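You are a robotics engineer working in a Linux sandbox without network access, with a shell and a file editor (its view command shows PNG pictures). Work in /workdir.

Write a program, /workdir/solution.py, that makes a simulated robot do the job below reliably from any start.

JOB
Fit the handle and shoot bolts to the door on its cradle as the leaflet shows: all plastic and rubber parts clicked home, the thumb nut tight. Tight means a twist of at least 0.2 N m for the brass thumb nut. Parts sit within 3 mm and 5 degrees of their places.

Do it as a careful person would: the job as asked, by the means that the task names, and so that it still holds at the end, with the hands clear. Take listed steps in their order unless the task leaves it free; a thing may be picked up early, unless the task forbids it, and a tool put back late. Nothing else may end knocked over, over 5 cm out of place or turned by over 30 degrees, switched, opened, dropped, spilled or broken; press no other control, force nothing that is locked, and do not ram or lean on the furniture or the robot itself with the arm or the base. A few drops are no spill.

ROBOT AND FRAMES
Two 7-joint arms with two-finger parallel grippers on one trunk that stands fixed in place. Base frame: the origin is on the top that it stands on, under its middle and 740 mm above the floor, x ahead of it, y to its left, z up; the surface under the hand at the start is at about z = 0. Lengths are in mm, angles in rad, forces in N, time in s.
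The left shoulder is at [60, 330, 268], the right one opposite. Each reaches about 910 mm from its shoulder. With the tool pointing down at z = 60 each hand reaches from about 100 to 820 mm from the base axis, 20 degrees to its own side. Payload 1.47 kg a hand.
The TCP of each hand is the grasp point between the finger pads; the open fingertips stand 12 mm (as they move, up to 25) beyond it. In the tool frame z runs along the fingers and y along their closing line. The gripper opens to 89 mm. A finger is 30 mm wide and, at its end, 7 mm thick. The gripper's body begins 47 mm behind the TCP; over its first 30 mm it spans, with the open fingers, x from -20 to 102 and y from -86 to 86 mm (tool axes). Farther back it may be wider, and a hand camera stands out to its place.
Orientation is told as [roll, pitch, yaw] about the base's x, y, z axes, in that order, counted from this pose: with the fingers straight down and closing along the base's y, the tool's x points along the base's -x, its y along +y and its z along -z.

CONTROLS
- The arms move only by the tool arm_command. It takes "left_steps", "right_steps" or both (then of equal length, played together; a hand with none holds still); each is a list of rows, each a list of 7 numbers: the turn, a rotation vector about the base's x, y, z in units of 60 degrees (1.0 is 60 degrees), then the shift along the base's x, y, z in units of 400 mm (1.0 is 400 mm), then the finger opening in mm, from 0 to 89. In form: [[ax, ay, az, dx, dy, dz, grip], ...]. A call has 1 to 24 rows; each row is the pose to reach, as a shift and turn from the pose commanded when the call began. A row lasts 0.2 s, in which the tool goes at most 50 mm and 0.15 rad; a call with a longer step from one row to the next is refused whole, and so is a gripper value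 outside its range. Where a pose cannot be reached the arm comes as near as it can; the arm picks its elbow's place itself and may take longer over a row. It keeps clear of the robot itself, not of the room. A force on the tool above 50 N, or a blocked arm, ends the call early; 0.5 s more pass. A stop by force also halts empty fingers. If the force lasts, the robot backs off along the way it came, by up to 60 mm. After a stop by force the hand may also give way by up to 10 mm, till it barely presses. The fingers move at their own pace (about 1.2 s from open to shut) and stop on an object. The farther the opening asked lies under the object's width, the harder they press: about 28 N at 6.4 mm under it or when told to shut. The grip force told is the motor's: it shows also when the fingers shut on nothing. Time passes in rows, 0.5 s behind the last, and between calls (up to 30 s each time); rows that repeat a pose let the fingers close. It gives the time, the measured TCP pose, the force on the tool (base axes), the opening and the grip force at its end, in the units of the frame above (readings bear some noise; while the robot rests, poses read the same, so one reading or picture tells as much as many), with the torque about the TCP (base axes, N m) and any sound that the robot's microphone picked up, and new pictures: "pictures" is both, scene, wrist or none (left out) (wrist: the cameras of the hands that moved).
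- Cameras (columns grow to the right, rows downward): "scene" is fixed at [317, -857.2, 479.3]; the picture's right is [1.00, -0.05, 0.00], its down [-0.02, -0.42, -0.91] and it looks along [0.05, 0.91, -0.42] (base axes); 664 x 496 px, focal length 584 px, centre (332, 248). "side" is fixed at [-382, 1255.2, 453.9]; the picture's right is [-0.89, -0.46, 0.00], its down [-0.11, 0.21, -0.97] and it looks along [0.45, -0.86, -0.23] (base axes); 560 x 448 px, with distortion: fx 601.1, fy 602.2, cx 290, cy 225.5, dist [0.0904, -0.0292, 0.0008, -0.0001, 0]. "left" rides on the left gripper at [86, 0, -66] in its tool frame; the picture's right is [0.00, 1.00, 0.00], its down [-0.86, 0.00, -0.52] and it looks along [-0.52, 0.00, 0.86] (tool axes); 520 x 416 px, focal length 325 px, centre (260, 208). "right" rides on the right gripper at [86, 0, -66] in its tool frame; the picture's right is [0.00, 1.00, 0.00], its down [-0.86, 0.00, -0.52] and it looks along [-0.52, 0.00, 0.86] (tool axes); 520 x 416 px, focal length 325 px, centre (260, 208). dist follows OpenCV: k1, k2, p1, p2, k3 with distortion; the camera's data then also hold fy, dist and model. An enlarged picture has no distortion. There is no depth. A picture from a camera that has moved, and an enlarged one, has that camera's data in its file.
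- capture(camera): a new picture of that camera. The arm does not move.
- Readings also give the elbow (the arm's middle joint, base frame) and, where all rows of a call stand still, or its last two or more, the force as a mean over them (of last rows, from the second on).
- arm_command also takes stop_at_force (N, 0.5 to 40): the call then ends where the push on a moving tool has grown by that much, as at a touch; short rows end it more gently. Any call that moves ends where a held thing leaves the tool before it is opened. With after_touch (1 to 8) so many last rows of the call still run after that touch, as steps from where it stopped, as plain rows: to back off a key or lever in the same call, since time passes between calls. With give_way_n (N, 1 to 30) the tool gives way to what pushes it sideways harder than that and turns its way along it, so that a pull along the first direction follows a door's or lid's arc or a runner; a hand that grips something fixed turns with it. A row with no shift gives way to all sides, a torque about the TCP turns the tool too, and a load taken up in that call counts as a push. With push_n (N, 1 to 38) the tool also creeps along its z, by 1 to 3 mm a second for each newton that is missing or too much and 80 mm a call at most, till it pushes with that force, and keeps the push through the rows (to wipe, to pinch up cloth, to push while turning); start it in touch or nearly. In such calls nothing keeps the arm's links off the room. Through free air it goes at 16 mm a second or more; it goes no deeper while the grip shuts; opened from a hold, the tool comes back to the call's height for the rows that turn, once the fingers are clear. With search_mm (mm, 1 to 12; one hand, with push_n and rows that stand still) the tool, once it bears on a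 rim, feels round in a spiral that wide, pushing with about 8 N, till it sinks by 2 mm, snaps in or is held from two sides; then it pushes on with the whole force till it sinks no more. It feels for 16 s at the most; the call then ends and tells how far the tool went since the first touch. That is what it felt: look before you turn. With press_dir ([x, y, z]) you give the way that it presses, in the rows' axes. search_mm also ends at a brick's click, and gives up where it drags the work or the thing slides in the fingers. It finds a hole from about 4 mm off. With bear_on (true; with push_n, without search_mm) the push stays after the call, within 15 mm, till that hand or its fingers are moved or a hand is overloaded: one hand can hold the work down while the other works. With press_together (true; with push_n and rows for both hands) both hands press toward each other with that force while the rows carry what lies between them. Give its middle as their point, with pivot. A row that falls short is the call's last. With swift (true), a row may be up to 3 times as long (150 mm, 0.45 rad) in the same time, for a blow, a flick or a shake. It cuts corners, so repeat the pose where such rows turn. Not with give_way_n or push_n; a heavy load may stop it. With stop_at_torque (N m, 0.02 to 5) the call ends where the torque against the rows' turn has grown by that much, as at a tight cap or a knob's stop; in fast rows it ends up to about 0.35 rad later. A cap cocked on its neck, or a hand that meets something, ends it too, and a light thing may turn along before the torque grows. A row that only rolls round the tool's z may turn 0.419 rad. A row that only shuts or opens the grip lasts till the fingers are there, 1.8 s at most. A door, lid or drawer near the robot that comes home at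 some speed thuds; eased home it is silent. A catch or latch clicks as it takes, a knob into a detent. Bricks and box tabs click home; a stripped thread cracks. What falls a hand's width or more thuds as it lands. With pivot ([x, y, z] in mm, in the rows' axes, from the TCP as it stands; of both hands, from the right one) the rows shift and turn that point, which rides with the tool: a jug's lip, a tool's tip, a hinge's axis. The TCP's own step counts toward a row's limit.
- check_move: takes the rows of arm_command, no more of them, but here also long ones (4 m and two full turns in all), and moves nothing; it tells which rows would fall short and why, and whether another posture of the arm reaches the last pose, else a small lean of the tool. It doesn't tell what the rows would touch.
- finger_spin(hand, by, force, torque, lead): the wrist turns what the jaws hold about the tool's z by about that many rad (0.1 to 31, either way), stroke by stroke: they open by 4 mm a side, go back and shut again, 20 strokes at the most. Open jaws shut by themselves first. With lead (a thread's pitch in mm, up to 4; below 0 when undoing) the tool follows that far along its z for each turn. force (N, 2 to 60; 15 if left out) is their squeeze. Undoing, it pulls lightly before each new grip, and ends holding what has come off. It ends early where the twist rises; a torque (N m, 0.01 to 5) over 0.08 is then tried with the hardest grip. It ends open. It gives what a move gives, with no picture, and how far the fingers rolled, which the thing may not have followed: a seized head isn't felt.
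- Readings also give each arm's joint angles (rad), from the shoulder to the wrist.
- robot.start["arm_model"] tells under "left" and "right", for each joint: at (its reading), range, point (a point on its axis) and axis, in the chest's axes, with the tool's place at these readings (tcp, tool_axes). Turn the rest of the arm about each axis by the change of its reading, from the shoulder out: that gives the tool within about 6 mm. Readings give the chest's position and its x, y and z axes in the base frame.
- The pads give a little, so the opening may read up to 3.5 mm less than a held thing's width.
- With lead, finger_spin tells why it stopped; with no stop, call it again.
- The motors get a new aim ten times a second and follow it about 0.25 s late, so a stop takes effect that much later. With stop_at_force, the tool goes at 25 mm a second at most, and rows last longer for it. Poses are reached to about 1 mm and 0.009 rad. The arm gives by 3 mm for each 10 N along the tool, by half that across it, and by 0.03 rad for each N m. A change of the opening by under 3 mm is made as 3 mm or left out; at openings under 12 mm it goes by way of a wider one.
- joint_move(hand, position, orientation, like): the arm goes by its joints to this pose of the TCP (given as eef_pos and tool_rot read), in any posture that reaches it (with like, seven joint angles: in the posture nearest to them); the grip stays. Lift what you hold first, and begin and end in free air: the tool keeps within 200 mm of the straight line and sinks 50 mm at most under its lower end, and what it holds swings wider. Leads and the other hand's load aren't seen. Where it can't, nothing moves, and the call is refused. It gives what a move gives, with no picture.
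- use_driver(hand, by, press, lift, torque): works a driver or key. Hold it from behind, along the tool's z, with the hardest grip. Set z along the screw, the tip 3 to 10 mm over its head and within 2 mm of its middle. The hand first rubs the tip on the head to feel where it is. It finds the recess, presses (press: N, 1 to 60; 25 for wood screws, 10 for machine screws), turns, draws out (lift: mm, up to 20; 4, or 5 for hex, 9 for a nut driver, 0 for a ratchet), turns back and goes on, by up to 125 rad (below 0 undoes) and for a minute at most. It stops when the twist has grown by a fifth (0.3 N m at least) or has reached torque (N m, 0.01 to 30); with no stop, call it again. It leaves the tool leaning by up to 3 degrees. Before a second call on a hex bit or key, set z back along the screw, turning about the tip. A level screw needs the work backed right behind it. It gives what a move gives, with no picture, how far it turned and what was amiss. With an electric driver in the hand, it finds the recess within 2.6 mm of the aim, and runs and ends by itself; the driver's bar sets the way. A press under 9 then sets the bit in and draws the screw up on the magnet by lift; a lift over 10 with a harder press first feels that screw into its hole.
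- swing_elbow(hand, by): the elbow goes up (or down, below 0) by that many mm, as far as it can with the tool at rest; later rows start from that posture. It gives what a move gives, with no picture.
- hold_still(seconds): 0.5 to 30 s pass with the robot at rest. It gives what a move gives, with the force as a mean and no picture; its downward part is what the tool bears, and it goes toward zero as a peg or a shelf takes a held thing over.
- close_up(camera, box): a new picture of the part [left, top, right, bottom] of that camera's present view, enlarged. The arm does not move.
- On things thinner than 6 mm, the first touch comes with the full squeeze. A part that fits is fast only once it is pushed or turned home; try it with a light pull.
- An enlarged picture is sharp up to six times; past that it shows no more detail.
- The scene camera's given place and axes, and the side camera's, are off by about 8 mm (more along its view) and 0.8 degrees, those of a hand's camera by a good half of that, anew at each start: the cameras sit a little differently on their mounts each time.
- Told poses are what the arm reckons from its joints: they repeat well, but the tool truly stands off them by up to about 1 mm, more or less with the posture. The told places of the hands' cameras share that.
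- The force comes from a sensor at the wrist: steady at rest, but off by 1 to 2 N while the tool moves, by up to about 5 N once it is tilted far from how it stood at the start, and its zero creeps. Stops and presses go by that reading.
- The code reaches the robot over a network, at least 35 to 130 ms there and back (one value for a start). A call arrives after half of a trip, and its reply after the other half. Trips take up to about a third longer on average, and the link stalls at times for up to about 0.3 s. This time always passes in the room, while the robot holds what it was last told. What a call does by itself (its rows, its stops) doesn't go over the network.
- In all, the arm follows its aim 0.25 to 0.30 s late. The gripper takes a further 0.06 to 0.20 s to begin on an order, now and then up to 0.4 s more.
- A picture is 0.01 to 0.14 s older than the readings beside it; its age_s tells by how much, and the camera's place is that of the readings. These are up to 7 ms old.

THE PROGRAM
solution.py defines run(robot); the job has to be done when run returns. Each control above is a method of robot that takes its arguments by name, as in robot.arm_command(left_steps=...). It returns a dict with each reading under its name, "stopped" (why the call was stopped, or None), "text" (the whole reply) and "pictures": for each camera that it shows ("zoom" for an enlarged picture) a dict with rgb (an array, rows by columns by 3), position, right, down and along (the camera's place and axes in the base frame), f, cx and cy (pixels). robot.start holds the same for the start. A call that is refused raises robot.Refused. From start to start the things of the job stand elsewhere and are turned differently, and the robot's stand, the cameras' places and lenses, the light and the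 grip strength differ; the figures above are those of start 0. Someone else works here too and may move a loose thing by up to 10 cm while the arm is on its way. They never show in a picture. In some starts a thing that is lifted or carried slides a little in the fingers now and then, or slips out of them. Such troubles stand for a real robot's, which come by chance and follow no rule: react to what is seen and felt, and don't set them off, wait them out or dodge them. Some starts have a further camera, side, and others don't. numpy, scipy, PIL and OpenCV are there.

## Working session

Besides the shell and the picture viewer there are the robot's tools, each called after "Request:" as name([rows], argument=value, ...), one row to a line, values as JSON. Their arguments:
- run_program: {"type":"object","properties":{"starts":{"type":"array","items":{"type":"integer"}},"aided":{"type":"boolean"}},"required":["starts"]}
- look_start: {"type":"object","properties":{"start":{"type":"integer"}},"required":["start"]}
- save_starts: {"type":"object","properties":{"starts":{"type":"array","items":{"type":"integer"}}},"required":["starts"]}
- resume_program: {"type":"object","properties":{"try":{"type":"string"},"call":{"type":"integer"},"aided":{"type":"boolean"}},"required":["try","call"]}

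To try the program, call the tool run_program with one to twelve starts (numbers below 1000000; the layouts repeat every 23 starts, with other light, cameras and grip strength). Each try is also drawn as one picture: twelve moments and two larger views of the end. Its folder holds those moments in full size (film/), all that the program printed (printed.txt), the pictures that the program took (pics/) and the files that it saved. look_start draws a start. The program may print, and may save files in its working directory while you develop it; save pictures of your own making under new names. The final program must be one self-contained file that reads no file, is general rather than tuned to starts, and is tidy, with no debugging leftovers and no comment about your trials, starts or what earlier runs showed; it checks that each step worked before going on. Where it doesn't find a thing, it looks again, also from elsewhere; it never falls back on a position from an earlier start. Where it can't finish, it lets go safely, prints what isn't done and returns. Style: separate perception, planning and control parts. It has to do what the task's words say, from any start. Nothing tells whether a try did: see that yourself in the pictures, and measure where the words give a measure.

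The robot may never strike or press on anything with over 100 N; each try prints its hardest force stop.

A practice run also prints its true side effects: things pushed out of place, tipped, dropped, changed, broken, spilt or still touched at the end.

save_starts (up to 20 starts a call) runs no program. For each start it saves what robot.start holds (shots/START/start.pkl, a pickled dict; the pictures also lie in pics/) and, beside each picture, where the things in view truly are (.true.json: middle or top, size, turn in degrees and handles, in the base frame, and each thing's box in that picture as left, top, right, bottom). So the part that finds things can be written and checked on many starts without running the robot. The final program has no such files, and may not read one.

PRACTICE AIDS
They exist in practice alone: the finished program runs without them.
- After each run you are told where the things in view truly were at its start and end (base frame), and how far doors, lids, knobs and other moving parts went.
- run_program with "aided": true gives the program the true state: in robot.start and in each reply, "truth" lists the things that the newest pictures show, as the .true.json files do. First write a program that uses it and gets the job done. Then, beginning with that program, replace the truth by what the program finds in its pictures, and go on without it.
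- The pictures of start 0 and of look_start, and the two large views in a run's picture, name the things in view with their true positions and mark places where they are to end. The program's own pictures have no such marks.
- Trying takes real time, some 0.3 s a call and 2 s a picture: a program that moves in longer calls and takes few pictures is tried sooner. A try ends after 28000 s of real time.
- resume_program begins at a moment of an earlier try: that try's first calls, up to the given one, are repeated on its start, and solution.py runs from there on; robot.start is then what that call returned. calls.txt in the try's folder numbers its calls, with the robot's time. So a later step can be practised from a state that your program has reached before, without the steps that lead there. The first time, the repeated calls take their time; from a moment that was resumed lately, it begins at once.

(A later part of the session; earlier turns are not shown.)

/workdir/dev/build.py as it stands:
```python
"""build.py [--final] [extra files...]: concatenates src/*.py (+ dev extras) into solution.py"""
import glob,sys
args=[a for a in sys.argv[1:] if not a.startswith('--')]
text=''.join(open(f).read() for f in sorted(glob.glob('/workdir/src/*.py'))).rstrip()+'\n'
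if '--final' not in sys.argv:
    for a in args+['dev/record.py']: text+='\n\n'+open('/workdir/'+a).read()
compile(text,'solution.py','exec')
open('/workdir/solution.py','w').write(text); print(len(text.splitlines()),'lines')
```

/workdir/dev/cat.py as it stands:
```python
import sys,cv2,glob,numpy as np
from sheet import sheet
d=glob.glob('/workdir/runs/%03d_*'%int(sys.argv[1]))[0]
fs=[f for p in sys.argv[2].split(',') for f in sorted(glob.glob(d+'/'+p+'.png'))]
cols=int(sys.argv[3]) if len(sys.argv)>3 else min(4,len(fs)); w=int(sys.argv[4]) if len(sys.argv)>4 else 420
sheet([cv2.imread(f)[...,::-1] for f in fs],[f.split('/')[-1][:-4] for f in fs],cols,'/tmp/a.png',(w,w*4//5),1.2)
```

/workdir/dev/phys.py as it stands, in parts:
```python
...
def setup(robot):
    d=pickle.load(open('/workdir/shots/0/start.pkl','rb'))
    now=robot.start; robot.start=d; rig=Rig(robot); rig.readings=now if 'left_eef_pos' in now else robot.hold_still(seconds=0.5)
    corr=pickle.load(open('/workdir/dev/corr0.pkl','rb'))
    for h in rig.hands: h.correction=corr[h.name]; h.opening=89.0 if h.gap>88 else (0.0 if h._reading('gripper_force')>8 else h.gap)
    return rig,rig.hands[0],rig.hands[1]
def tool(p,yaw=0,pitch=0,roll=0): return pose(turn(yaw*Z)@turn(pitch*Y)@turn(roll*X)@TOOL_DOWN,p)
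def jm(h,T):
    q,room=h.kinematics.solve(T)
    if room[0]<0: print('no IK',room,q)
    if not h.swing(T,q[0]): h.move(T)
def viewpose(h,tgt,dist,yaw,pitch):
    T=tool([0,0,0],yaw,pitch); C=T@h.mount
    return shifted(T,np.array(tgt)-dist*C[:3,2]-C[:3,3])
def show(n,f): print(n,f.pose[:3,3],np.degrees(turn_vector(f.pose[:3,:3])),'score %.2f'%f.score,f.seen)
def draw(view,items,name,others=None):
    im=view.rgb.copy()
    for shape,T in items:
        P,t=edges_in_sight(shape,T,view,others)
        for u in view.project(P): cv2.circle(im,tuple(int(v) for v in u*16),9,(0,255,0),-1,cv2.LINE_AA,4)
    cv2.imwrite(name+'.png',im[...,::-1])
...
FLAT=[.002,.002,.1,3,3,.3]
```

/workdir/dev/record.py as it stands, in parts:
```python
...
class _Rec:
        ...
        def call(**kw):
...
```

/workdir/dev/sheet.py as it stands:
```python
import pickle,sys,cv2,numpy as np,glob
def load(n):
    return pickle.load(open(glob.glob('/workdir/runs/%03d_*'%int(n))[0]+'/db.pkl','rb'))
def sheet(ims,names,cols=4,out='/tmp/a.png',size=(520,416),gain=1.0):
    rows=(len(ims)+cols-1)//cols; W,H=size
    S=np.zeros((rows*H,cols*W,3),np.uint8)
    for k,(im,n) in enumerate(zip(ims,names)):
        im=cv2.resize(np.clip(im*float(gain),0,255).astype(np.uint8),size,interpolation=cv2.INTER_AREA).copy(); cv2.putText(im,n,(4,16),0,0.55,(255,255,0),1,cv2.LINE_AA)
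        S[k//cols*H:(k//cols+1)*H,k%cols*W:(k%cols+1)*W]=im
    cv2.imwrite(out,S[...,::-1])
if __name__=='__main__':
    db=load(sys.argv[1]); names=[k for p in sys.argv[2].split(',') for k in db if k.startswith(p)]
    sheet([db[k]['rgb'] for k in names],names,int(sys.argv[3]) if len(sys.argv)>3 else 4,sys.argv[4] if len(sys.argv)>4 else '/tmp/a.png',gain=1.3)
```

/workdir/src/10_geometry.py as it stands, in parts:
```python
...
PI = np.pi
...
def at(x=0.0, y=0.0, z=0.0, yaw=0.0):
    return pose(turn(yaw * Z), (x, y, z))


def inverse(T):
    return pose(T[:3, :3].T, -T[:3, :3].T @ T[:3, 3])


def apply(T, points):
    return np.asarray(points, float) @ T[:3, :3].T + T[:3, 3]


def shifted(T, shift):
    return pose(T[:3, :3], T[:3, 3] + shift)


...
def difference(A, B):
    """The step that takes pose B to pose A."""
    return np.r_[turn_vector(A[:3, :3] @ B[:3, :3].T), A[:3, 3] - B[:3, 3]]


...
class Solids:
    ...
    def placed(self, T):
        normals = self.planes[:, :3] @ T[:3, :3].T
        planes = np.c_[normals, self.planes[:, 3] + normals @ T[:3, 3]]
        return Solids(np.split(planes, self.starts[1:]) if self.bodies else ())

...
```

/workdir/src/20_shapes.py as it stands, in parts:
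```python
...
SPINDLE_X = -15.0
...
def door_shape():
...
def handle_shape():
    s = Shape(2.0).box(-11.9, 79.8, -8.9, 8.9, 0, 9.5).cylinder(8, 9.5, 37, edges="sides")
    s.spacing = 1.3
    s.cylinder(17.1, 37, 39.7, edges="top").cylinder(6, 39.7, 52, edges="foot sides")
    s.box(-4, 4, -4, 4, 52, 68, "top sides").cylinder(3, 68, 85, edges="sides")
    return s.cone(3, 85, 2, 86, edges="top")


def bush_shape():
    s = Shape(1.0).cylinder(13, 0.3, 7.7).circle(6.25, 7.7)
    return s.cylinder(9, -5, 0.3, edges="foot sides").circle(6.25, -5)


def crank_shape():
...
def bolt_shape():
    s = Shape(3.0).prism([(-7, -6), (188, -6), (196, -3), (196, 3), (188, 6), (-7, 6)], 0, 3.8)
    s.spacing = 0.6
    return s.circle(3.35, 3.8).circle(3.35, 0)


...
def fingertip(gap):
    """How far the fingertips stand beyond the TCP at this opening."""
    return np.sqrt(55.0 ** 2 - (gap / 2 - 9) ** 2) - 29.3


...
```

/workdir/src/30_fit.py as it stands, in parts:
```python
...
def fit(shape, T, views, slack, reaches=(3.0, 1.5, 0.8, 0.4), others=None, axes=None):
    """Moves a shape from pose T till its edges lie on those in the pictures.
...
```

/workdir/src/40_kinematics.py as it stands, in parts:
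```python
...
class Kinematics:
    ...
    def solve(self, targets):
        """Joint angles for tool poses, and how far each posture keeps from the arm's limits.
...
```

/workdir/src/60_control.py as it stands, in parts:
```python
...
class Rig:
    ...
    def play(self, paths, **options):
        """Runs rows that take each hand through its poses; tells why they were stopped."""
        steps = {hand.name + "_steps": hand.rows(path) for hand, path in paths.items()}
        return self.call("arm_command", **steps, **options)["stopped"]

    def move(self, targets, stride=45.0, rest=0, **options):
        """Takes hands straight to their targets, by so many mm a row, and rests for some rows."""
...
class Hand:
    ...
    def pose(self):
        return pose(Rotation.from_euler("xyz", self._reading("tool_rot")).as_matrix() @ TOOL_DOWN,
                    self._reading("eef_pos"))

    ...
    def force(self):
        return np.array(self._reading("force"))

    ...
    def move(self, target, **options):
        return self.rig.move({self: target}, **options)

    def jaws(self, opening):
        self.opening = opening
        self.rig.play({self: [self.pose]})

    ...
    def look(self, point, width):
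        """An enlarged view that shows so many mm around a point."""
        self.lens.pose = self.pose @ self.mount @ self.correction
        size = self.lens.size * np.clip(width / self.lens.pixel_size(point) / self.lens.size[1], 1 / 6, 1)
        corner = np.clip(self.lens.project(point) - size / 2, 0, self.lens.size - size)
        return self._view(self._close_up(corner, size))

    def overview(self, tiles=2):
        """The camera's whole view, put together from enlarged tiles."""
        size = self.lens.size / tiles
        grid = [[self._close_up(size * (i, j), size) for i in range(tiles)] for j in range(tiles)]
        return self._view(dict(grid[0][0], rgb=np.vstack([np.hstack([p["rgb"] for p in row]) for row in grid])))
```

Request:
resume_program(try="009_start0", call=34)

```text
start 0: the program ran to its end; ended at 104 s after 33 calls; force stops 0; side effects: none; picture: runs/010_start0/film.png
truly, at the start (base frame, mm): door handle middle [325.0, 511.0, 43.0], turned 21.0 degrees; loft door panel middle [448.0, 110.0, 13.0], turned -90.0 degrees; bolt crank middle [226.0, 416.0, 8.0], turned -103.0 degrees; shoot bolt middle [394.0, 435.0, 19.0], turned 0.0 degrees; shoot bolt middle [394.0, 389.0, 19.0], turned 0.0 degrees; spindle washer middle [394.0, -122.0, 23.0], turned -90.0 degrees; spindle bush middle [458.0, -162.0, 7.0], turned 166.0 degrees; push-on clip middle [297.0, -106.0, 20.0], turned 164.0 degrees; door buffer middle [116.0, 16.0, 8.0], turned 140.0 degrees; push-on clip middle [294.0, -357.0, 6.0], turned -27.0 degrees; door buffer middle [616.0, -235.0, 8.0], turned 57.0 degrees; bolt guide middle [224.0, -319.0, 7.0], turned -156.0 degrees; bolt guide middle [81.0, -98.0, 7.0], turned -98.0 degrees; bolt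 guide middle [424.0, -320.0, 7.0], turned -133.0 degrees; bolt guide middle [382.0, -269.0, 7.0], turned -118.0 degrees; brass thumb nut middle [457.0, -234.0, 7.0], turned 94.0 degrees
truly, at the end (base frame, mm): door handle middle [260.0, 93.0, 55.0], turned -90.0 degrees; loft door panel middle [279.0, 125.0, 65.0], turned -90.0 degrees; bolt crank middle [226.0, 416.0, 8.0], turned -103.0 degrees; shoot bolt middle [394.0, 435.0, 19.0], turned 0.0 degrees; shoot bolt middle [394.0, 389.0, 19.0], turned 0.0 degrees; spindle washer middle [394.0, -122.0, 23.0], turned -90.0 degrees; spindle bush middle [458.0, -162.0, 7.0], turned 166.0 degrees; push-on clip middle [297.0, -106.0, 20.0], turned 164.0 degrees; door buffer middle [116.0, 16.0, 8.0], turned 140.0 degrees; push-on clip middle [294.0, -357.0, 6.0], turned -27.0 degrees; door buffer middle [616.0, -235.0, 8.0], turned 57.0 degrees; bolt guide middle [224.0, -319.0, 7.0], turned -156.0 degrees; bolt guide middle [81.0, -98.0, 7.0], turned -98.0 degrees; bolt guide middle [424.0, -320.0, 7.0], turned -133.0 degrees; bolt guide middle [382.0, -269.0, 7.0], turned -118.0 degrees; brass thumb nut middle [457.0, -234.0, 7.0], turned 94.0 degrees
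4, 0.2, 0.0] g39.6/0  
#7 t71.4 joint  r [429.1, 15.9, 173.6] [0.0, 0.199, 0.304] F[0.3, -0.3, 0.2] g88.8/0  
door [444.85 109.58   0.26] [0.04 0.03 0.44] score 0.78 1279
#12 t73.1 arm_c  l [400.2, 350.4, 200.0] [-0.002, -0.002, -0.002] F[0.3, 0.4, -0.1] g17.6/0  
[0.03 0.3 ]
#13 t80.7 joint  l [443.3, 288.7, 80.2] [0.0, 0.002, 0.009] F[0.4, 0.0, 0.5] g17.6/0  
#14 t82.5 arm_c  r [429.3, 15.7, 173.8] [0.0, 0.199, 0.302] F[0.2, -0.3, 0.3] g18.4/0  
[0.4 0.4]
#15 t83.9 joint  r [446.2, -69.5, 80.1] [0.002, -0.002, 0.009] F[0.5, -0.1, 0.3] g18.4/0  
#16 t85.3 arm_c  l [443.5, 289.8, 30.6] [0.0, 0.002, 0.01] F[0.0, 0.1, 0.0] g17.6/0 r [446.3, -69.9, 29.9] [0.0, 0.0, 0.009] F[0.1, 0.0, 0.4] g18.4/0  
#17 t86.7 arm_c  l [442.9, 288.9, 30.5] [0.0, 0.002, 0.007] F[-0.2, -2.1, 0.1] g2.0/25 r [446.2, -69.4, 29.9] [0.002, -0.002, 0.007] F[1.0, 2.2, 0.2] g2.0/25  
#18 t88.5 arm_c  l [443.6, 288.7, 41.2] [-0.002, 0.005, 0.005] F[0.4, -1.5, -2.4] g2.0/25 r [446.2, -69.8, 41.0] [0.001, 0.002, 0.005] F[0.2, 1.4, -2.2] g2.0/25  
#20 t91.2 arm_c  l [443.4, 288.6, 129.5] [0.004, -0.002, 0.009] F[-0.1, -0.2, -2.5] g2.0/25 r [446.7, -69.8, 130.3] [0.0, 0.004, 0.007] F[0.3, 0.3, -2.7] g2.0/25  
#21 t93.8 arm_c  l [275.2, 303.4, 130.2] [0.002, -0.007, -0.002] F[-1.1, -1.9, -2.5] g2.0/25 r [274.9, -54.9, 130.2] [0.002, 0.005, -0.002] F[2.0, 2.0, -2.4] g2.0/25  
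#24 t95.9 arm_c {'stop_at_force': 8} l [275.0, 303.0, 96.1] [0.002, -0.002, -0.002] F[-1.4, -0.1, -2.6] g2.0/24 r [274.5, -55.0, 95.8] [0.0, 0.01, -0.002] F[2.4, -0.3, -2.3] g2.0/25  
#25 t97.3 arm_c {'stop_at_force': 8} l [275.2, 303.4, 88.1] [0.0, -0.009, 0.002] F[-1.1, -0.4, -2.7] g2.0/25 r [275.8, -54.7, 87.9] [-0.002, 0.002, 0.002] F[2.0, 0.3, -2.2] g2.0/24 stopped in row 4 (left hand): the force on the tool changed by as much as was asked; the commanded p 
[ 0.   -0.01  0.    0.1   0.15  5.98]
[-0.    0.    0.    0.7   0.35  5.78]
#26 t98.5 arm_c  l [276.1, 303.3, 88.3] [0.0, 0.0, 0.002] F[0.1, 0.1, 0.0] g18.0/0 r [274.7, -55.4, 88.1] [-0.002, -0.016, 0.009] F[0.9, -0.2, 0.1] g18.0/0  
#27 t99.7 arm_c  l [274.7, 303.5, 162.8] [0.0, 0.002, 0.0] F[0.2, 0.2, -0.3] g18.0/0 r [275.4, -55.1, 162.3] [-0.002, 0.003, 0.0] F[0.4, -0.2, 0.2] g18.0/0  
#28 t101.5 joint  r [349.9, -300.4, 199.7] [0.004, 0.002, 0.0] F[0.5, -0.5, 0.5] g18.0/0  
#29 t103.9 joint  l [278.7, 120.9, 223.3] [0.0, 0.4, -0.303] F[0.4, -0.1, -0.2] g18.0/0  
door [275.51 124.37  52.12] [-0.02  0.13  0.11] score 0.82 658
END calls 33 sim 103.9 real 49 cpu 1
```

```bash
cd /workdir && cat >> dev/phys.py <<'E'
DOOR=at(275.3,124.2,52)
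def locate(h,shape,T,name,slack=FLAT,width=60,yaws=(0.3,1.3),mid=(0,0,5),dist=200):
    vs=[]; c=apply(T,mid)
    for yaw,pitch in zip(yaws,(0.35,0.0)):
        jm(h,viewpose(h,c,dist,yaw,pitch)); vs.append(h.look(c,width))
    f=fit(shape,T,vs,slack); show(name,f); return f.pose
def pick(h,shape,T,G,opening,name,lift=60,width=60):
    h.jaws(opening); back=G@at(0,0,-45)
    jm(h,back); h.move(G,stride=15); h.jaws(0); h.move(shifted(G,[0,0,lift]),stride=30)
    held=inverse(G)@T; return inhand(h,shape,held,name,width)
def inhand(h,shape,held,name,width=60):
    v=h.look(apply(h.pose@held,[0,0,3]),width); f=fit(shape,h.pose@held,[v],[.05,.05,.05,1,.4,.5],axes=h.pose[:3,:3],reaches=(2,1,.6,.4)); new=inverse(h.pose)@f.pose
    print('inhand',name,difference(new,held),'score %.2f'%f.score,f.seen); draw(v,[(shape,f.pose)],name); return new
def left(h,P): print('   off',difference(h.pose,P)[3:]); return h.pose[2,3]-P[2,3]
def press(h,n=5,**kw):
    h.rig.play({h:[h.pose]*n},**kw)
E
cat > dev/p3.py <<'E'
def run(robot):
    rig,L,R=setup(robot)
    jm(L,tool([330,400,220],-0.5))
    S=bush_shape(); T=locate(R,S,at(458,-162,5),'bush',[.003,.003,.001,3,3,.5])
    G=tool(T[:3,3]+[0,0,1.5+fingertip(26)],0.6)
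    held=pick(R,S,T,G,42,'a0',120); held=inverse(G)@T
    P=tool([0,0,0],1.0); P=shifted(P,apply(DOOR,[SPINDLE_X,0,6])-apply(P,held[:3,3]))
    jm(R,shifted(P,[0,0,60])); v=R.look(apply(DOOR,[SPINDLE_X,0,30]),110); 
    f=fit(door_shape(),DOOR,[v],[.002,.002,.002,1,1,.2],others=S.solids.placed(R.pose@held)); show('door',f)
    f=fit(handle_shape(),DOOR@at(SPINDLE_X,0,-40,-PI/2),[v],[.01,.01,.02,1,1,.2],others=S.solids.placed(R.pose@held)+door_shape().solids.placed(DOOR)); show('handle',f); draw(v,[(door_shape(),DOOR),(handle_shape(),f.pose)],'a1')
    R.move(shifted(P,[0,0,32]),stride=15,stop_at_force=4); left(R,P)
    R.move(shifted(P,[0,0,-2]),stride=4,stop_at_force=4); left(R,P)
    cv2.imwrite('a2.png',R.look(P[:3,3]-[0,0,15],80).rgb[...,::-1])
    press(R,3,push_n=30,search_mm=3); left(R,P); print(rig.readings['text'][-500:])
    cv2.imwrite('a3.png',R.look(P[:3,3]-[0,0,15],80).rgb[...,::-1])
    R.jaws(42); R.move(shifted(P,[0,0,70]))
    v=R.look(apply(DOOR,[SPINDLE_X,0,20]),80); f=fit(S,DOOR@at(SPINDLE_X,0,6),[v],[.01,.01,.001,.3,.3,5]); show('bush',f); draw(v,[(S,f.pose)],'a4')
E
python3 dev/build.py dev/phys.py dev/p3.py
```

```text
795 lines
```

Request:
resume_program(try="010_start0", call=63)

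```text
start 0: the program ran to its end; ended at 150 s after 21 calls; force stops 0; side effects: none; picture: runs/011_start0/film.png
truly, at the start (base frame, mm): door handle middle [325.0, 511.0, 43.0], turned 21.0 degrees; loft door panel middle [448.0, 110.0, 13.0], turned -90.0 degrees; bolt crank middle [226.0, 416.0, 8.0], turned -103.0 degrees; shoot bolt middle [394.0, 435.0, 19.0], turned 0.0 degrees; shoot bolt middle [394.0, 389.0, 19.0], turned 0.0 degrees; spindle washer middle [394.0, -122.0, 23.0], turned -90.0 degrees; spindle bush middle [458.0, -162.0, 7.0], turned 166.0 degrees; push-on clip middle [297.0, -106.0, 20.0], turned 164.0 degrees; door buffer middle [116.0, 16.0, 8.0], turned 140.0 degrees; push-on clip middle [294.0, -357.0, 6.0], turned -27.0 degrees; door buffer middle [616.0, -235.0, 8.0], turned 57.0 degrees; bolt guide middle [224.0, -319.0, 7.0], turned -156.0 degrees; bolt guide middle [81.0, -98.0, 7.0], turned -98.0 degrees; bolt guide middle [424.0, -320.0, 7.0], turned -133.0 degrees; bolt guide middle [382.0, -269.0, 7.0], turned -118.0 degrees; brass thumb nut middle [457.0, -234.0, 7.0], turned 94.0 degrees
truly, at the end (base frame, mm): door handle middle [260.0, 93.0, 55.0], turned -90.0 degrees; loft door panel middle [279.0, 125.0, 65.0], turned -90.0 degrees; bolt crank middle [226.0, 416.0, 8.0], turned -103.0 degrees; shoot bolt middle [394.0, 435.0, 19.0], turned 0.0 degrees; shoot bolt middle [394.0, 389.0, 19.0], turned 0.0 degrees; spindle washer middle [394.0, -122.0, 23.0], turned -90.0 degrees; spindle bush middle [260.0, 125.0, 61.0], turned -170.0 degrees; push-on clip middle [297.0, -106.0, 20.0], turned 164.0 degrees; door buffer middle [116.0, 16.0, 8.0], turned 140.0 degrees; push-on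 clip middle [294.0, -357.0, 6.0], turned -27.0 degrees; door buffer middle [616.0, -235.0, 8.0], turned 57.0 degrees; bolt guide middle [224.0, -319.0, 7.0], turned -156.0 degrees; bolt guide middle [81.0, -98.0, 7.0], turned -98.0 degrees; bolt guide middle [424.0, -320.0, 7.0], turned -133.0 degrees; bolt guide middle [382.0, -269.0, 7.0], turned -118.0 degrees; brass thumb nut middle [457.0, -234.0, 7.0], turned 94.0 degrees
35  0.    1.9   0.03  1.24 -3.07]]
#2 t113.3 joint  r [477.8, -155.9, 113.8] [-0.002, 0.356, 0.3] F[0.4, -0.2, 0.6] g18.0/0  
#4 t120.1 joint  r [453.9, -177.7, 114.4] [0.003, -0.003, 1.3] F[0.2, -0.2, 0.6] g18.0/0  
bush [ 458.04 -162.72    6.22] [-0.03  0.    0.  ] score 0.96 352
#6 t121.6 arm_c  r [453.9, -177.6, 114.4] [0.003, -0.003, 1.302] F[0.0, -0.2, 0.4] g42.0/0  
#7 t123.3 joint  r [458.6, -162.3, 78.3] [-0.002, 0.004, 0.601] F[0.2, -0.4, 0.3] g42.0/0  
#8 t124.7 arm_c  r [457.1, -163.0, 33.1] [0.005, 0.002, 0.602] F[0.7, -0.2, 0.7] g42.0/0  
#9 t126.1 arm_c  r [457.4, -162.9, 33.8] [0.0, -0.006, 0.604] F[0.7, 0.1, 1.6] g25.2/28  
#10 t127.5 arm_c  r [458.2, -162.9, 152.8] [0.002, -0.002, 0.595] F[0.7, -0.3, 0.1] g25.2/28  
inhand a0 [ 0.01  0.01 -0.   -0.05  0.15  0.64] score 0.72 148
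#12 t135.0 joint  r [260.3, 124.0, 145.3] [0.002, -0.005, 1.0] F[0.7, 0.2, 0.7] g25.2/28  
door [276.19 125.44  52.17] [ 0.   -0.04  0.04] score 0.52 206
handle [260.85 125.17  12.05] [ -0.54  -0.09 -89.77] score 0.70 138
#14 t136.9 arm_c {'stop_at_force': 4} r [260.2, 124.0, 117.0] [-0.003, 0.002, 0.998] F[0.3, -0.2, 0.6] g25.2/28  
   off [-0.1  -0.2  31.95]
#15 t139.4 arm_c {'stop_at_force': 4} r [260.7, 124.7, 88.2] [-0.003, 0.002, 0.998] F[0.2, -0.2, 2.1] g25.2/28 stopped in row 9 (right hand): the force on the tool changed by as much as was asked; the commanded  
   off [0.4  0.5  3.15]
#17 t147.3 arm_c {'push_n': 30, 'search_mm': 3} r [260.0, 123.5, 87.9] [0.013, -0.031, 1.0] F[0.2, -0.3, 1.5] g25.2/28 stopped in row 3 (right hand): it sank and bears again, or is held from two sides; the commanded pos {'the right tool went since the first touch': [-0.6, -1.4, -0.2]}
   off [-0.3  -0.7   2.85]
nger_gap: 25.2
right_gripper_force: 28.3
right_joint angles: [1.072, 0.264, 0.082, 2.155, -0.023, 0.691, -2.972]
right_elbow: [117.0, -217.0, 537.1]
right joints allow a turn about the tool's z of: [6.283, -0.175]
the right tool went since the first touch: [-0.6, -1.4, -0.2]
chest position: [0.1, -0.1, 267.9]
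chest axes: [[1.0, 0.0, 0.0], [0.0, 1.0, 0.0], [0.0, 0.0, 1.0]]
stopped in row 3 (right hand): it sank and bears again, or is held from two sides; the commanded pose is now the measured one
#19 t148.7 arm_c  r [260.1, 123.6, 87.8] [0.013, -0.031, 1.0] F[0.3, -0.2, 0.8] g42.4/0  
#20 t149.7 arm_c  r [260.9, 123.8, 155.4] [0.001, 0.0, 0.998] F[1.1, 0.2, 0.2] g42.4/0  
bush [260.01 124.71  62.32] [-0.37 -0.11  0.  ] score 0.66 192
END calls 21 sim 149.7 real 40 cpu 1
```

```bash
cd /workdir && python3 dev/cat.py 11 'a*' 5 380; head -5 runs/011*/printed.txt | cut -c1-200; cat runs/011*/calls.txt | tail -22 | tr '\n' ';'
```

```text
#1 t111.3 joint  l [329.8, 399.6, 219.8] [-0.002, -0.004, -0.503] F[0.2, 0.0, 0.1] g18.0/0  
no IK [-0.02] [[ 0.38  0.35  0.    1.9   0.03  1.24 -3.07]]
#2 t113.3 joint  r [477.8, -155.9, 113.8] [-0.002, 0.356, 0.3] F[0.4, -0.2, 0.6] g18.0/0  
#4 t120.1 joint  r [453.9, -177.7, 114.4] [0.003, -0.003, 1.3] F[0.2, -0.2, 0.6] g18.0/0  
bush [ 458.04 -162.72    6.22] [-0.03  0.    0.  ] score 0.96 352
63 103.9 s joint_move;64 111.3 s joint_move;65 113.3 s joint_move;66 113.4 s close_up;67 120.1 s joint_move;68 120.2 s close_up;69 121.6 s arm_command;70 123.3 s joint_move;71 124.7 s arm_command;72 126.1 s arm_command;73 127.5 s arm_command;74 127.5 s close_up;75 135.0 s joint_move;76 135.1 s close_up;77 136.9 s arm_command;78 139.4 s arm_command;79 139.5 s close_up;80 147.3 s arm_command;81 147.4 s close_up;82 148.7 s arm_command;83 149.7 s arm_command;84 149.7 s close_up;
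```

View /tmp/a.png

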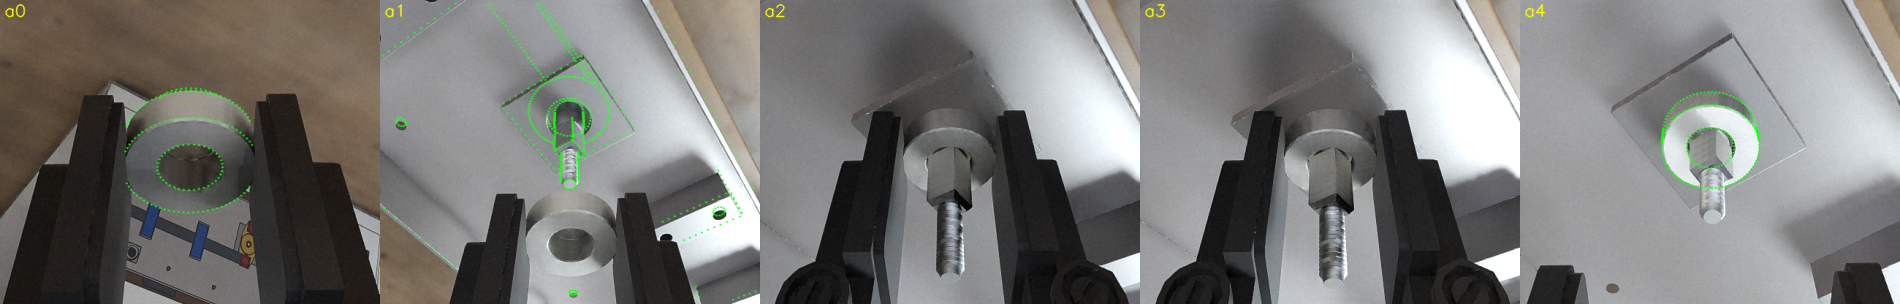

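```bash
cd /workdir && cat >> dev/phys.py <<'E'
def curve(h,step=1.5,top=40,n=12):
    for i in range(n):
        h.rig.call('arm_command',**{h.name+'_steps':[[0,0,0,0,0,-step/400,h.opening]]*2})
        if h.force[2]>top or h.rig.readings['stopped']: break
E
cat > dev/p3.py <<'E'
def run(robot):
    rig,L,R=setup(robot)
    P=R.pose
    curve(R)
    R.move(P); R.move(shifted(P,[0,0,3]),stride=1,stop_at_force=5)
    print(rig.readings['text'][-200:])
E
python3 dev/build.py dev/phys.py dev/p3.py
```

```text
788 lines
```

Request:
resume_program(try="011_start0", call=78)

```text
start 0: the program ran to its end; ended at 154 s after 14 calls; force stops 0; side effects: loft bush is still touched; picture: runs/012_start0/film.png
truly, at the start (base frame, mm): door handle middle [325.0, 511.0, 43.0], turned 21.0 degrees; loft door panel middle [448.0, 110.0, 13.0], turned -90.0 degrees; bolt crank middle [226.0, 416.0, 8.0], turned -103.0 degrees; shoot bolt middle [394.0, 435.0, 19.0], turned 0.0 degrees; shoot bolt middle [394.0, 389.0, 19.0], turned 0.0 degrees; spindle washer middle [394.0, -122.0, 23.0], turned -90.0 degrees; spindle bush middle [458.0, -162.0, 7.0], turned 166.0 degrees; push-on clip middle [297.0, -106.0, 20.0], turned 164.0 degrees; door buffer middle [116.0, 16.0, 8.0], turned 140.0 degrees; push-on clip middle [294.0, -357.0, 6.0], turned -27.0 degrees; door buffer middle [616.0, -235.0, 8.0], turned 57.0 degrees; bolt guide middle [224.0, -319.0, 7.0], turned -156.0 degrees; bolt guide middle [81.0, -98.0, 7.0], turned -98.0 degrees; bolt guide middle [424.0, -320.0, 7.0], turned -133.0 degrees; bolt guide middle [382.0, -269.0, 7.0], turned -118.0 degrees; brass thumb nut middle [457.0, -234.0, 7.0], turned 94.0 degrees
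truly, at the end (base frame, mm): door handle middle [260.0, 93.0, 55.0], turned -90.0 degrees; loft door panel middle [279.0, 125.0, 65.0], turned -90.0 degrees; bolt crank middle [226.0, 416.0, 8.0], turned -103.0 degrees; shoot bolt middle [394.0, 435.0, 19.0], turned 0.0 degrees; shoot bolt middle [394.0, 389.0, 19.0], turned 0.0 degrees; spindle washer middle [394.0, -122.0, 23.0], turned -90.0 degrees; spindle bush middle [259.0, 124.0, 61.0], turned -168.0 degrees; push-on clip middle [297.0, -106.0, 20.0], turned 164.0 degrees; door buffer middle [116.0, 16.0, 8.0], turned 140.0 degrees; push-on clip middle [294.0, -357.0, 6.0], turned -27.0 degrees; door buffer middle [616.0, -235.0, 8.0], turned 57.0 degrees; bolt guide middle [224.0, -319.0, 7.0], turned -156.0 degrees; bolt guide middle [81.0, -98.0, 7.0], turned -98.0 degrees; bolt guide middle [424.0, -320.0, 7.0], turned -133.0 degrees; bolt guide middle [382.0, -269.0, 7.0], turned -118.0 degrees; brass thumb nut middle [457.0, -234.0, 7.0], turned 94.0 degrees
#1 t140.4 arm_c  r [260.5, 124.8, 88.1] [-0.002, 0.002, 0.999] F[0.2, -0.8, 3.5] g25.2/28  
#2 t141.4 arm_c  r [260.6, 124.9, 88.0] [-0.002, 0.0, 0.999] F[-0.8, -2.7, 7.7] g25.2/28  
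#3 t142.4 arm_c  r [260.7, 124.9, 88.0] [-0.002, 0.0, 0.999] F[-1.3, -4.2, 9.5] g25.2/28  
#4 t143.4 arm_c  r [260.7, 124.9, 87.9] [-0.002, 0.002, 0.999] F[-2.2, -6.2, 13.5] g25.2/28  
#5 t144.4 arm_c  r [261.1, 125.2, 88.1] [-0.002, 0.0, 0.999] F[-2.2, -6.4, 15.2] g25.2/27  
#6 t145.4 arm_c  r [261.0, 125.2, 88.0] [-0.004, -0.002, 0.998] F[-1.6, -6.7, 18.1] g25.2/28  
#7 t146.5 arm_c  r [261.1, 125.2, 87.9] [-0.004, -0.002, 0.997] F[-2.0, -7.6, 20.1] g25.2/28  
#8 t147.5 arm_c  r [261.2, 125.8, 87.0] [-0.004, -0.002, 0.997] F[-2.7, -8.5, 21.7] g25.2/28  
#9 t148.5 arm_c  r [261.3, 126.1, 86.1] [-0.004, -0.004, 0.997] F[-2.6, -8.8, 21.8] g25.2/28  
#10 t149.5 arm_c  r [261.5, 126.1, 84.9] [-0.004, -0.005, 0.998] F[-2.7, -7.4, 22.5] g25.2/28  
#11 t150.5 arm_c  r [261.9, 126.6, 84.0] [-0.004, -0.005, 0.998] F[-2.8, -7.7, 22.1] g25.2/28  
#12 t151.5 arm_c  r [262.0, 126.8, 83.5] [0.0, -0.004, 0.998] F[-3.6, -9.3, 25.4] g25.2/28  
#13 t152.3 arm_c  r [261.7, 126.6, 83.7] [-0.002, -0.003, 1.004] F[2.2, 0.8, 12.5] g25.2/28  
#14 t154.1 arm_c {'stop_at_force': 5} r [260.6, 124.7, 84.1] [-0.002, -0.005, 1.004] F[0.3, 1.0, 0.6] g25.2/28 stopped in row 6 (right hand): the force on the tool changed by as much as was asked; the commanded  
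.0], [0.0, 1.0, 0.0], [0.0, 0.0, 1.0]]
stopped in row 6 (right hand): the force on the tool changed by as much as was asked; the commanded pose now lies on the row's line, as far along as the tool got
END calls 14 sim 154.1 real 20 cpu 0
```

```bash
cd /workdir && cat > dev/p3.py <<'E'
def run(robot):
    rig,L,R=setup(robot)
    P=R.pose
    R.jaws(42); R.move(shifted(P,[0,0,12])); R.jaws(15)
    R.move(shifted(P,[0,0,0]),stride=3,stop_at_force=3); print('tip z',R.pose[2,3]-fingertip(R.gap))
    curve(R,2.5,40,10); print('tip z',R.pose[2,3]-fingertip(R.gap))
    R.move(shifted(P,[0,0,25]),stride=8); R.move(shifted(P,[0,0,12])); R.jaws(42)
    R.move(shifted(P,[0,0,-8]),stride=3,stop_at_force=3); print('tip z on plate',R.pose[2,3]-fingertip(R.gap))
    R.move(shifted(P,[0,0,-2.5])); R.jaws(0); curve(R,-1.5,40,5)
E
python3 dev/build.py dev/phys.py dev/p3.py
```

```text
791 lines
```

Request:
resume_program(try="011_start0", call=78)

```text
start 0: the program ran to its end; ended at 169 s after 25 calls; force stops 0; side effects: loft bush is still touched; picture: runs/013_start0/film.png
truly, at the start (base frame, mm): door handle middle [325.0, 511.0, 43.0], turned 21.0 degrees; loft door panel middle [448.0, 110.0, 13.0], turned -90.0 degrees; bolt crank middle [226.0, 416.0, 8.0], turned -103.0 degrees; shoot bolt middle [394.0, 435.0, 19.0], turned 0.0 degrees; shoot bolt middle [394.0, 389.0, 19.0], turned 0.0 degrees; spindle washer middle [394.0, -122.0, 23.0], turned -90.0 degrees; spindle bush middle [458.0, -162.0, 7.0], turned 166.0 degrees; push-on clip middle [297.0, -106.0, 20.0], turned 164.0 degrees; door buffer middle [116.0, 16.0, 8.0], turned 140.0 degrees; push-on clip middle [294.0, -357.0, 6.0], turned -27.0 degrees; door buffer middle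 [616.0, -235.0, 8.0], turned 57.0 degrees; bolt guide middle [224.0, -319.0, 7.0], turned -156.0 degrees; bolt guide middle [81.0, -98.0, 7.0], turned -98.0 degrees; bolt guide middle [424.0, -320.0, 7.0], turned -133.0 degrees; bolt guide middle [382.0, -269.0, 7.0], turned -118.0 degrees; brass thumb nut middle [457.0, -234.0, 7.0], turned 94.0 degrees
truly, at the end (base frame, mm): door handle middle [260.0, 93.0, 55.0], turned -90.0 degrees; loft door panel middle [279.0, 124.0, 71.0], turned -90.0 degrees; bolt crank middle [226.0, 416.0, 8.0], turned -103.0 degrees; shoot bolt middle [394.0, 435.0, 19.0], turned 0.0 degrees; shoot bolt middle [394.0, 389.0, 19.0], turned 0.0 degrees; spindle washer middle [394.0, -122.0, 23.0], turned -90.0 degrees; spindle bush middle [260.0, 124.0, 66.0], turned -168.0 degrees; push-on clip middle [297.0, -106.0, 20.0], turned 164.0 degrees; door buffer middle [116.0, 16.0, 8.0], turned 140.0 degrees; push-on clip middle [294.0, -357.0, 6.0], turned -27.0 degrees; door buffer middle [616.0, -235.0, 8.0], turned 57.0 degrees; bolt guide middle [224.0, -319.0, 7.0], turned -156.0 degrees; bolt guide middle [81.0, -98.0, 7.0], turned -98.0 degrees; bolt guide middle [424.0, -320.0, 7.0], turned -133.0 degrees; bolt guide middle [382.0, -269.0, 7.0], turned -118.0 degrees; brass thumb nut middle [457.0, -234.0, 7.0], turned 94.0 degrees
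1, 0.5] g42.4/0  
#3 t142.8 arm_c  r [260.7, 124.6, 99.7] [-0.003, 0.002, 0.999] F[0.5, 0.0, 0.6] g15.2/0  
#4 t144.3 arm_c {'stop_at_force': 3} r [260.8, 124.8, 93.3] [-0.002, 0.002, 0.999] F[0.3, -0.5, 1.4] g15.2/0 stopped in row 4 (right hand): the force on the tool changed by as much as was asked; the commanded  
tip z 67.61782106900455
#5 t145.3 arm_c  r [260.9, 125.1, 93.2] [-0.002, 0.0, 0.999] F[0.1, -1.6, 4.7] g15.2/0  
#6 t146.3 arm_c  r [260.8, 125.2, 93.1] [-0.004, 0.0, 0.997] F[-0.5, -4.7, 10.6] g15.6/1  
#7 t147.3 arm_c  r [260.8, 125.8, 93.0] [-0.003, -0.002, 0.998] F[-0.9, -4.9, 13.8] g15.6/0  
#8 t148.3 arm_c  r [260.8, 125.9, 92.9] [-0.003, -0.002, 0.998] F[-2.5, -7.9, 19.4] g16.0/1  
#9 t150.2 arm_c  r [262.3, 126.8, 92.0] [0.004, -0.003, 1.002] F[-2.5, -5.8, 20.6] g12.0/0  {'heard': 'snap'}
#10 t151.2 arm_c  r [262.2, 127.0, 92.0] [0.002, -0.003, 1.003] F[-3.4, -7.9, 25.4] g12.0/0  
#11 t152.2 arm_c  r [262.1, 127.1, 92.0] [0.002, -0.006, 1.002] F[-3.6, -9.2, 28.7] g12.0/0  
#12 t153.2 arm_c  r [262.1, 127.2, 91.9] [0.0, -0.004, 1.002] F[-4.8, -12.4, 34.8] g12.4/1  
#13 t154.2 arm_c  r [262.2, 127.2, 91.9] [0.002, -0.002, 1.002] F[-6.7, -14.6, 39.2] g12.4/2  
#14 t155.2 arm_c  r [261.8, 127.5, 91.7] [0.0, -0.002, 1.004] F[-8.1, -17.4, 44.9] g12.8/2  
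tip z 66.06148891715394
#15 t157.0 arm_c  r [259.5, 122.7, 92.0] [0.0, 0.005, 1.002] F[0.6, 1.2, 3.7] g14.4/0  
#16 t157.8 arm_c  r [260.4, 123.8, 97.0] [-0.007, 0.002, 0.992] F[0.1, -0.2, 0.7] g14.8/0  
#17 t159.2 arm_c  r [260.3, 124.0, 97.1] [-0.007, 0.002, 0.992] F[0.2, -0.2, 0.8] g42.0/0  
#18 t161.4 arm_c {'stop_at_force': 3} r [260.2, 125.3, 82.5] [0.002, 0.005, 1.002] F[0.6, 0.3, 0.5] g42.0/0 stopped in row 6 (right hand): the force on the tool changed by as much as was asked; the commanded  
tip z on plate 58.12505239872144
#19 t162.2 arm_c  r [261.2, 124.0, 85.8] [-0.007, 0.002, 1.0] F[0.6, 0.1, 0.7] g42.0/0  
#20 t163.6 arm_c  r [260.5, 124.3, 85.5] [-0.007, 0.002, 1.0] F[0.2, 0.4, 0.7] g25.2/29  
#21 t164.6 arm_c  r [260.4, 124.2, 85.5] [-0.007, 0.002, 1.0] F[0.9, 0.7, -1.9] g25.2/28  
#22 t165.6 arm_c  r [260.2, 123.8, 86.5] [-0.004, 0.003, 1.0] F[0.6, 0.7, -4.6] g25.2/28  
#23 t166.6 arm_c  r [259.8, 123.7, 88.1] [-0.005, 0.003, 1.0] F[0.4, 0.4, -4.9] g25.2/28  
#24 t167.6 arm_c  r [260.1, 123.5, 89.3] [-0.005, 0.003, 1.0] F[0.5, 0.2, -4.8] g25.2/28  
#25 t168.6 arm_c  r [260.6, 123.6, 91.8] [-0.004, 0.003, 1.0] F[0.6, 0.1, -4.8] g25.2/28  
END calls 25 sim 168.6 real 31 cpu 0
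```

```bash
cd /workdir && cat >> dev/phys.py <<'E'
def snap(h,name,width=70): cv2.imwrite(name+'.png',h.look(apply(h.pose,[0,0,22]),width).rgb[...,::-1])
def best_tool(h,cands):
    r=h.kinematics.solve(cands)[1]; return cands[int(np.argmax(r))]
E
cat > dev/p4.py <<'E'
def run(robot):
    rig,L,R=setup(robot)
    R.move(shifted(R.pose,[0,0,100])); jm(R,tool([330,-250,200],1.5))
    S=crank_shape(); T=locate(L,S,at(226,416,0,np.radians(-13)),'crank',yaws=(-0.6,-1.4),width=80)
    G=T@tool([0,0,6+fingertip(18)],0)
    held=pick(L,S,T,G,34,'a0',130,80)
    P=DOOR@at(SPINDLE_X,0,14)@inverse(held)
    jm(L,shifted(P,[0,0,45])); v=L.look(apply(DOOR,[SPINDLE_X,0,30]),110)
    f=fit(handle_shape(),DOOR@at(SPINDLE_X,0,-40,-PI/2),[v],[.01,.01,.02,1,1,.2],others=S.solids.placed(L.pose@held)+door_shape().solids.placed(DOOR)+bush_shape().solids.placed(DOOR@at(SPINDLE_X,0,6))); show('handle',f); draw(v,[(handle_shape(),f.pose),(S,L.pose@held)],'a1')
    P=shifted(P,np.r_[apply(f.pose,[0,0,68])[:2]-apply(DOOR,[SPINDLE_X,0,0])[:2],0])
    L.move(shifted(P,[0,0,20]),stride=15,stop_at_force=4); left(L,P)
    L.move(shifted(P,[0,0,-2]),stride=4,stop_at_force=4)
    if left(L,P)>2: snap(L,'a2'); press(L,3,push_n=12,search_mm=3); left(L,P)
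    L.jaws(34); L.move(shifted(P,[0,0,70]))
    v=L.look(apply(DOOR,[SPINDLE_X,0,20]),80); f=fit(S,DOOR@at(SPINDLE_X,0,14),[v],[.01,.01,.05,.3,.3,2]); show('crank',f); draw(v,[(S,f.pose)],'a3'); C=f.pose
    S=bolt_shape()
    for k,y in((1,435),(-1,389)):
        T=locate(L,S,at(299.5,y,17.2),'bolt',yaws=(-0.4,-1.5),width=230,mid=(90,0,0),dist=260)
        G=T@tool([65,0,-3+fingertip(12)],0)
        held=pick(L,S,T,G,26,'b%d0'%y,110,150)
        goal=at(*apply(C,[-20*k,0,0])[:2],52+18.2,k*PI/2); P=goal@inverse(held)
        jm(L,shifted(P,[0,0,40])); L.move(shifted(P,[0,0,20])); cv2.imwrite('b%d1.png'%y,L.look(goal[:3,3],60).rgb[...,::-1])
        L.move(shifted(P,[0,0,2]),stride=4,stop_at_force=3)
        if left(L,P)>5: press(L,3,push_n=8,search_mm=3); left(L,P)
        L.jaws(26); L.move(shifted(P,[0,0,110])); v=L.overview(); f=fit(S,goal,[v],[.01,.03,.03,.3,.3,1]); print('bolt',difference(f.pose,goal),f.score); draw(v,[(S,f.pose)],'b%d2'%y)
E
python3 dev/build.py dev/phys.py dev/p4.py
```

```text
810 lines
```

Request:
resume_program(try="013_start0", call=95)

```text
start 0: the program ran to its end; ended at 258 s after 62 calls; force stops 0; side effects: none; picture: runs/014_start0/film.png
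truly, at the start (base frame, mm): door handle middle [325.0, 511.0, 43.0], turned 21.0 degrees; loft door panel middle [448.0, 110.0, 13.0], turned -90.0 degrees; bolt crank middle [226.0, 416.0, 8.0], turned -103.0 degrees; shoot bolt middle [394.0, 435.0, 19.0], turned 0.0 degrees; shoot bolt middle [394.0, 389.0, 19.0], turned 0.0 degrees; spindle washer middle [394.0, -122.0, 23.0], turned -90.0 degrees; spindle bush middle [458.0, -162.0, 7.0], turned 166.0 degrees; push-on clip middle [297.0, -106.0, 20.0], turned 164.0 degrees; door buffer middle [116.0, 16.0, 8.0], turned 140.0 degrees; push-on clip middle [294.0, -357.0, 6.0], turned -27.0 degrees; door buffer middle [616.0, -235.0, 8.0], turned 57.0 degrees; bolt guide middle [224.0, -319.0, 7.0], turned -156.0 degrees; bolt guide middle [81.0, -98.0, 7.0], turned -98.0 degrees; bolt guide middle [424.0, -320.0, 7.0], turned -133.0 degrees; bolt guide middle [382.0, -269.0, 7.0], turned -118.0 degrees; brass thumb nut middle [457.0, -234.0, 7.0], turned 94.0 degrees
truly, at the end (base frame, mm): door handle middle [260.0, 93.0, 55.0], turned -90.0 degrees; loft door panel middle [279.0, 125.0, 65.0], turned -90.0 degrees; bolt crank middle [226.0, 416.0, 8.0], turned -103.0 degrees; shoot bolt middle [240.0, 220.0, 72.0], turned 90.0 degrees; shoot bolt middle [280.0, 30.0, 72.0], turned -90.0 degrees; spindle washer middle [394.0, -122.0, 23.0], turned -90.0 degrees; spindle bush middle [261.0, 125.0, 60.0], turned -168.0 degrees; push-on clip middle [297.0, -106.0, 20.0], turned 164.0 degrees; door buffer middle [116.0, 16.0, 8.0], turned 140.0 degrees; push-on clip middle [294.0, -357.0, 6.0], turned -27.0 degrees; door buffer middle [616.0, -235.0, 8.0], turned 57.0 degrees; bolt guide middle [224.0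, -319.0, 7.0], turned -156.0 degrees; bolt guide middle [81.0, -98.0, 7.0], turned -98.0 degrees; bolt guide middle [424.0, -320.0, 7.0], turned -133.0 degrees; bolt guide middle [382.0, -269.0, 7.0], turned -118.0 degrees; brass thumb nut middle [457.0, -234.0, 7.0], turned 94.0 degrees
 [365.0, 435.5, 84.2] [-0.002, 0.004, -0.002] F[0.3, 0.3, -0.4] g26.0/0  
#29 t221.9 arm_c  l [363.9, 434.7, 40.7] [-0.003, -0.002, -0.004] F[0.2, -0.1, -0.7] g26.0/0  
#30 t223.3 arm_c  l [363.8, 434.6, 40.5] [0.006, -0.004, -0.003] F[0.0, -0.2, -0.5] g12.0/28  
#31 t224.7 arm_c  l [365.0, 434.6, 149.9] [-0.004, 0.002, -0.002] F[0.0, -0.4, -1.1] g12.0/28  
inhand b4350 [-0.02  0.03 -0.    0.25 -0.75  0.31] score 0.70 210
#33 t229.7 joint  l [239.2, 188.6, 134.5] [-0.025, -0.022, 1.571] F[0.2, 0.0, -1.2] g12.0/28  
#34 t230.5 arm_c  l [239.1, 189.2, 115.0] [-0.024, -0.031, 1.564] F[0.1, 0.3, -0.7] g12.0/28  
#36 t232.2 arm_c {'stop_at_force': 3} l [239.6, 188.5, 97.0] [-0.024, -0.031, 1.573] F[0.7, 0.1, -0.9] g12.0/28  
   off [ 0.36 -0.32  2.09]
#37 t233.4 arm_c  l [239.6, 188.5, 97.1] [-0.024, -0.031, 1.573] F[0.4, 0.1, -0.1] g26.4/0  
#38 t234.6 arm_c  l [238.9, 188.9, 204.9] [-0.021, -0.026, 1.564] F[0.0, 0.0, -0.6] g26.4/0  
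bolt [-0.   -0.   -0.   -0.3   0.16  0.36] 0.7721660058761445
#43 t239.8 joint  l [397.7, 386.7, 181.1] [-0.004, 0.351, -0.4] F[0.1, -0.3, -0.4] g26.4/0  
#45 t242.3 joint  l [386.6, 437.1, 173.5] [0.002, 0.002, -1.497] F[0.1, 0.0, -0.2] g26.4/0  
bolt [299.95 389.    17.18] [-0.01  0.02 -0.05] score 0.72 448
#47 t243.2 arm_c  l [386.9, 437.0, 173.7] [0.002, 0.002, -1.497] F[0.2, 0.0, -0.2] g26.4/0  
#48 t245.8 joint  l [364.5, 389.0, 84.9] [0.002, 0.002, -0.002] F[0.1, 0.5, -0.2] g26.4/0  
#49 t247.2 arm_c  l [365.4, 389.2, 39.9] [0.002, 0.002, -0.004] F[0.8, 0.1, 0.5] g26.4/0  
#50 t248.6 arm_c  l [365.3, 389.0, 39.5] [0.002, 0.002, -0.004] F[0.6, -0.1, 0.2] g12.0/28  
#51 t250.1 arm_c  l [365.0, 388.2, 150.0] [0.0, -0.002, 0.005] F[0.5, -0.1, -1.1] g12.0/28  
inhand b3890 [-0.02  0.01 -0.    0.63 -0.76  0.33] score 0.73 205
#53 t252.3 joint  l [281.2, 58.0, 134.2] [-0.025, -0.011, -1.578] F[0.3, 0.1, -0.8] g12.0/28  
#54 t253.1 arm_c  l [282.2, 60.3, 114.3] [-0.016, -0.019, -1.567] F[0.3, 0.2, -0.7] g12.0/28  
#56 t255.2 arm_c {'stop_at_force': 3} l [281.2, 59.2, 95.8] [-0.026, -0.016, -1.576] F[0.3, 0.0, -0.7] g12.0/28 stopped in row 5 (left hand): the force on the tool changed by as much as was asked; the commanded p 
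   off [-0.24  0.19  1.78]
#57 t256.4 arm_c  l [281.3, 59.0, 95.9] [-0.026, -0.016, -1.576] F[0.2, -0.3, 0.1] g26.0/0  
#58 t257.6 arm_c  l [281.2, 58.8, 204.3] [-0.019, -0.01, -1.574] F[0.4, -0.1, -0.2] g26.0/0  
bolt [-0.    0.01 -0.    0.49 -0.02 -0.21] 0.7158131238599338
END calls 62 sim 257.6 real 80 cpu 2
```

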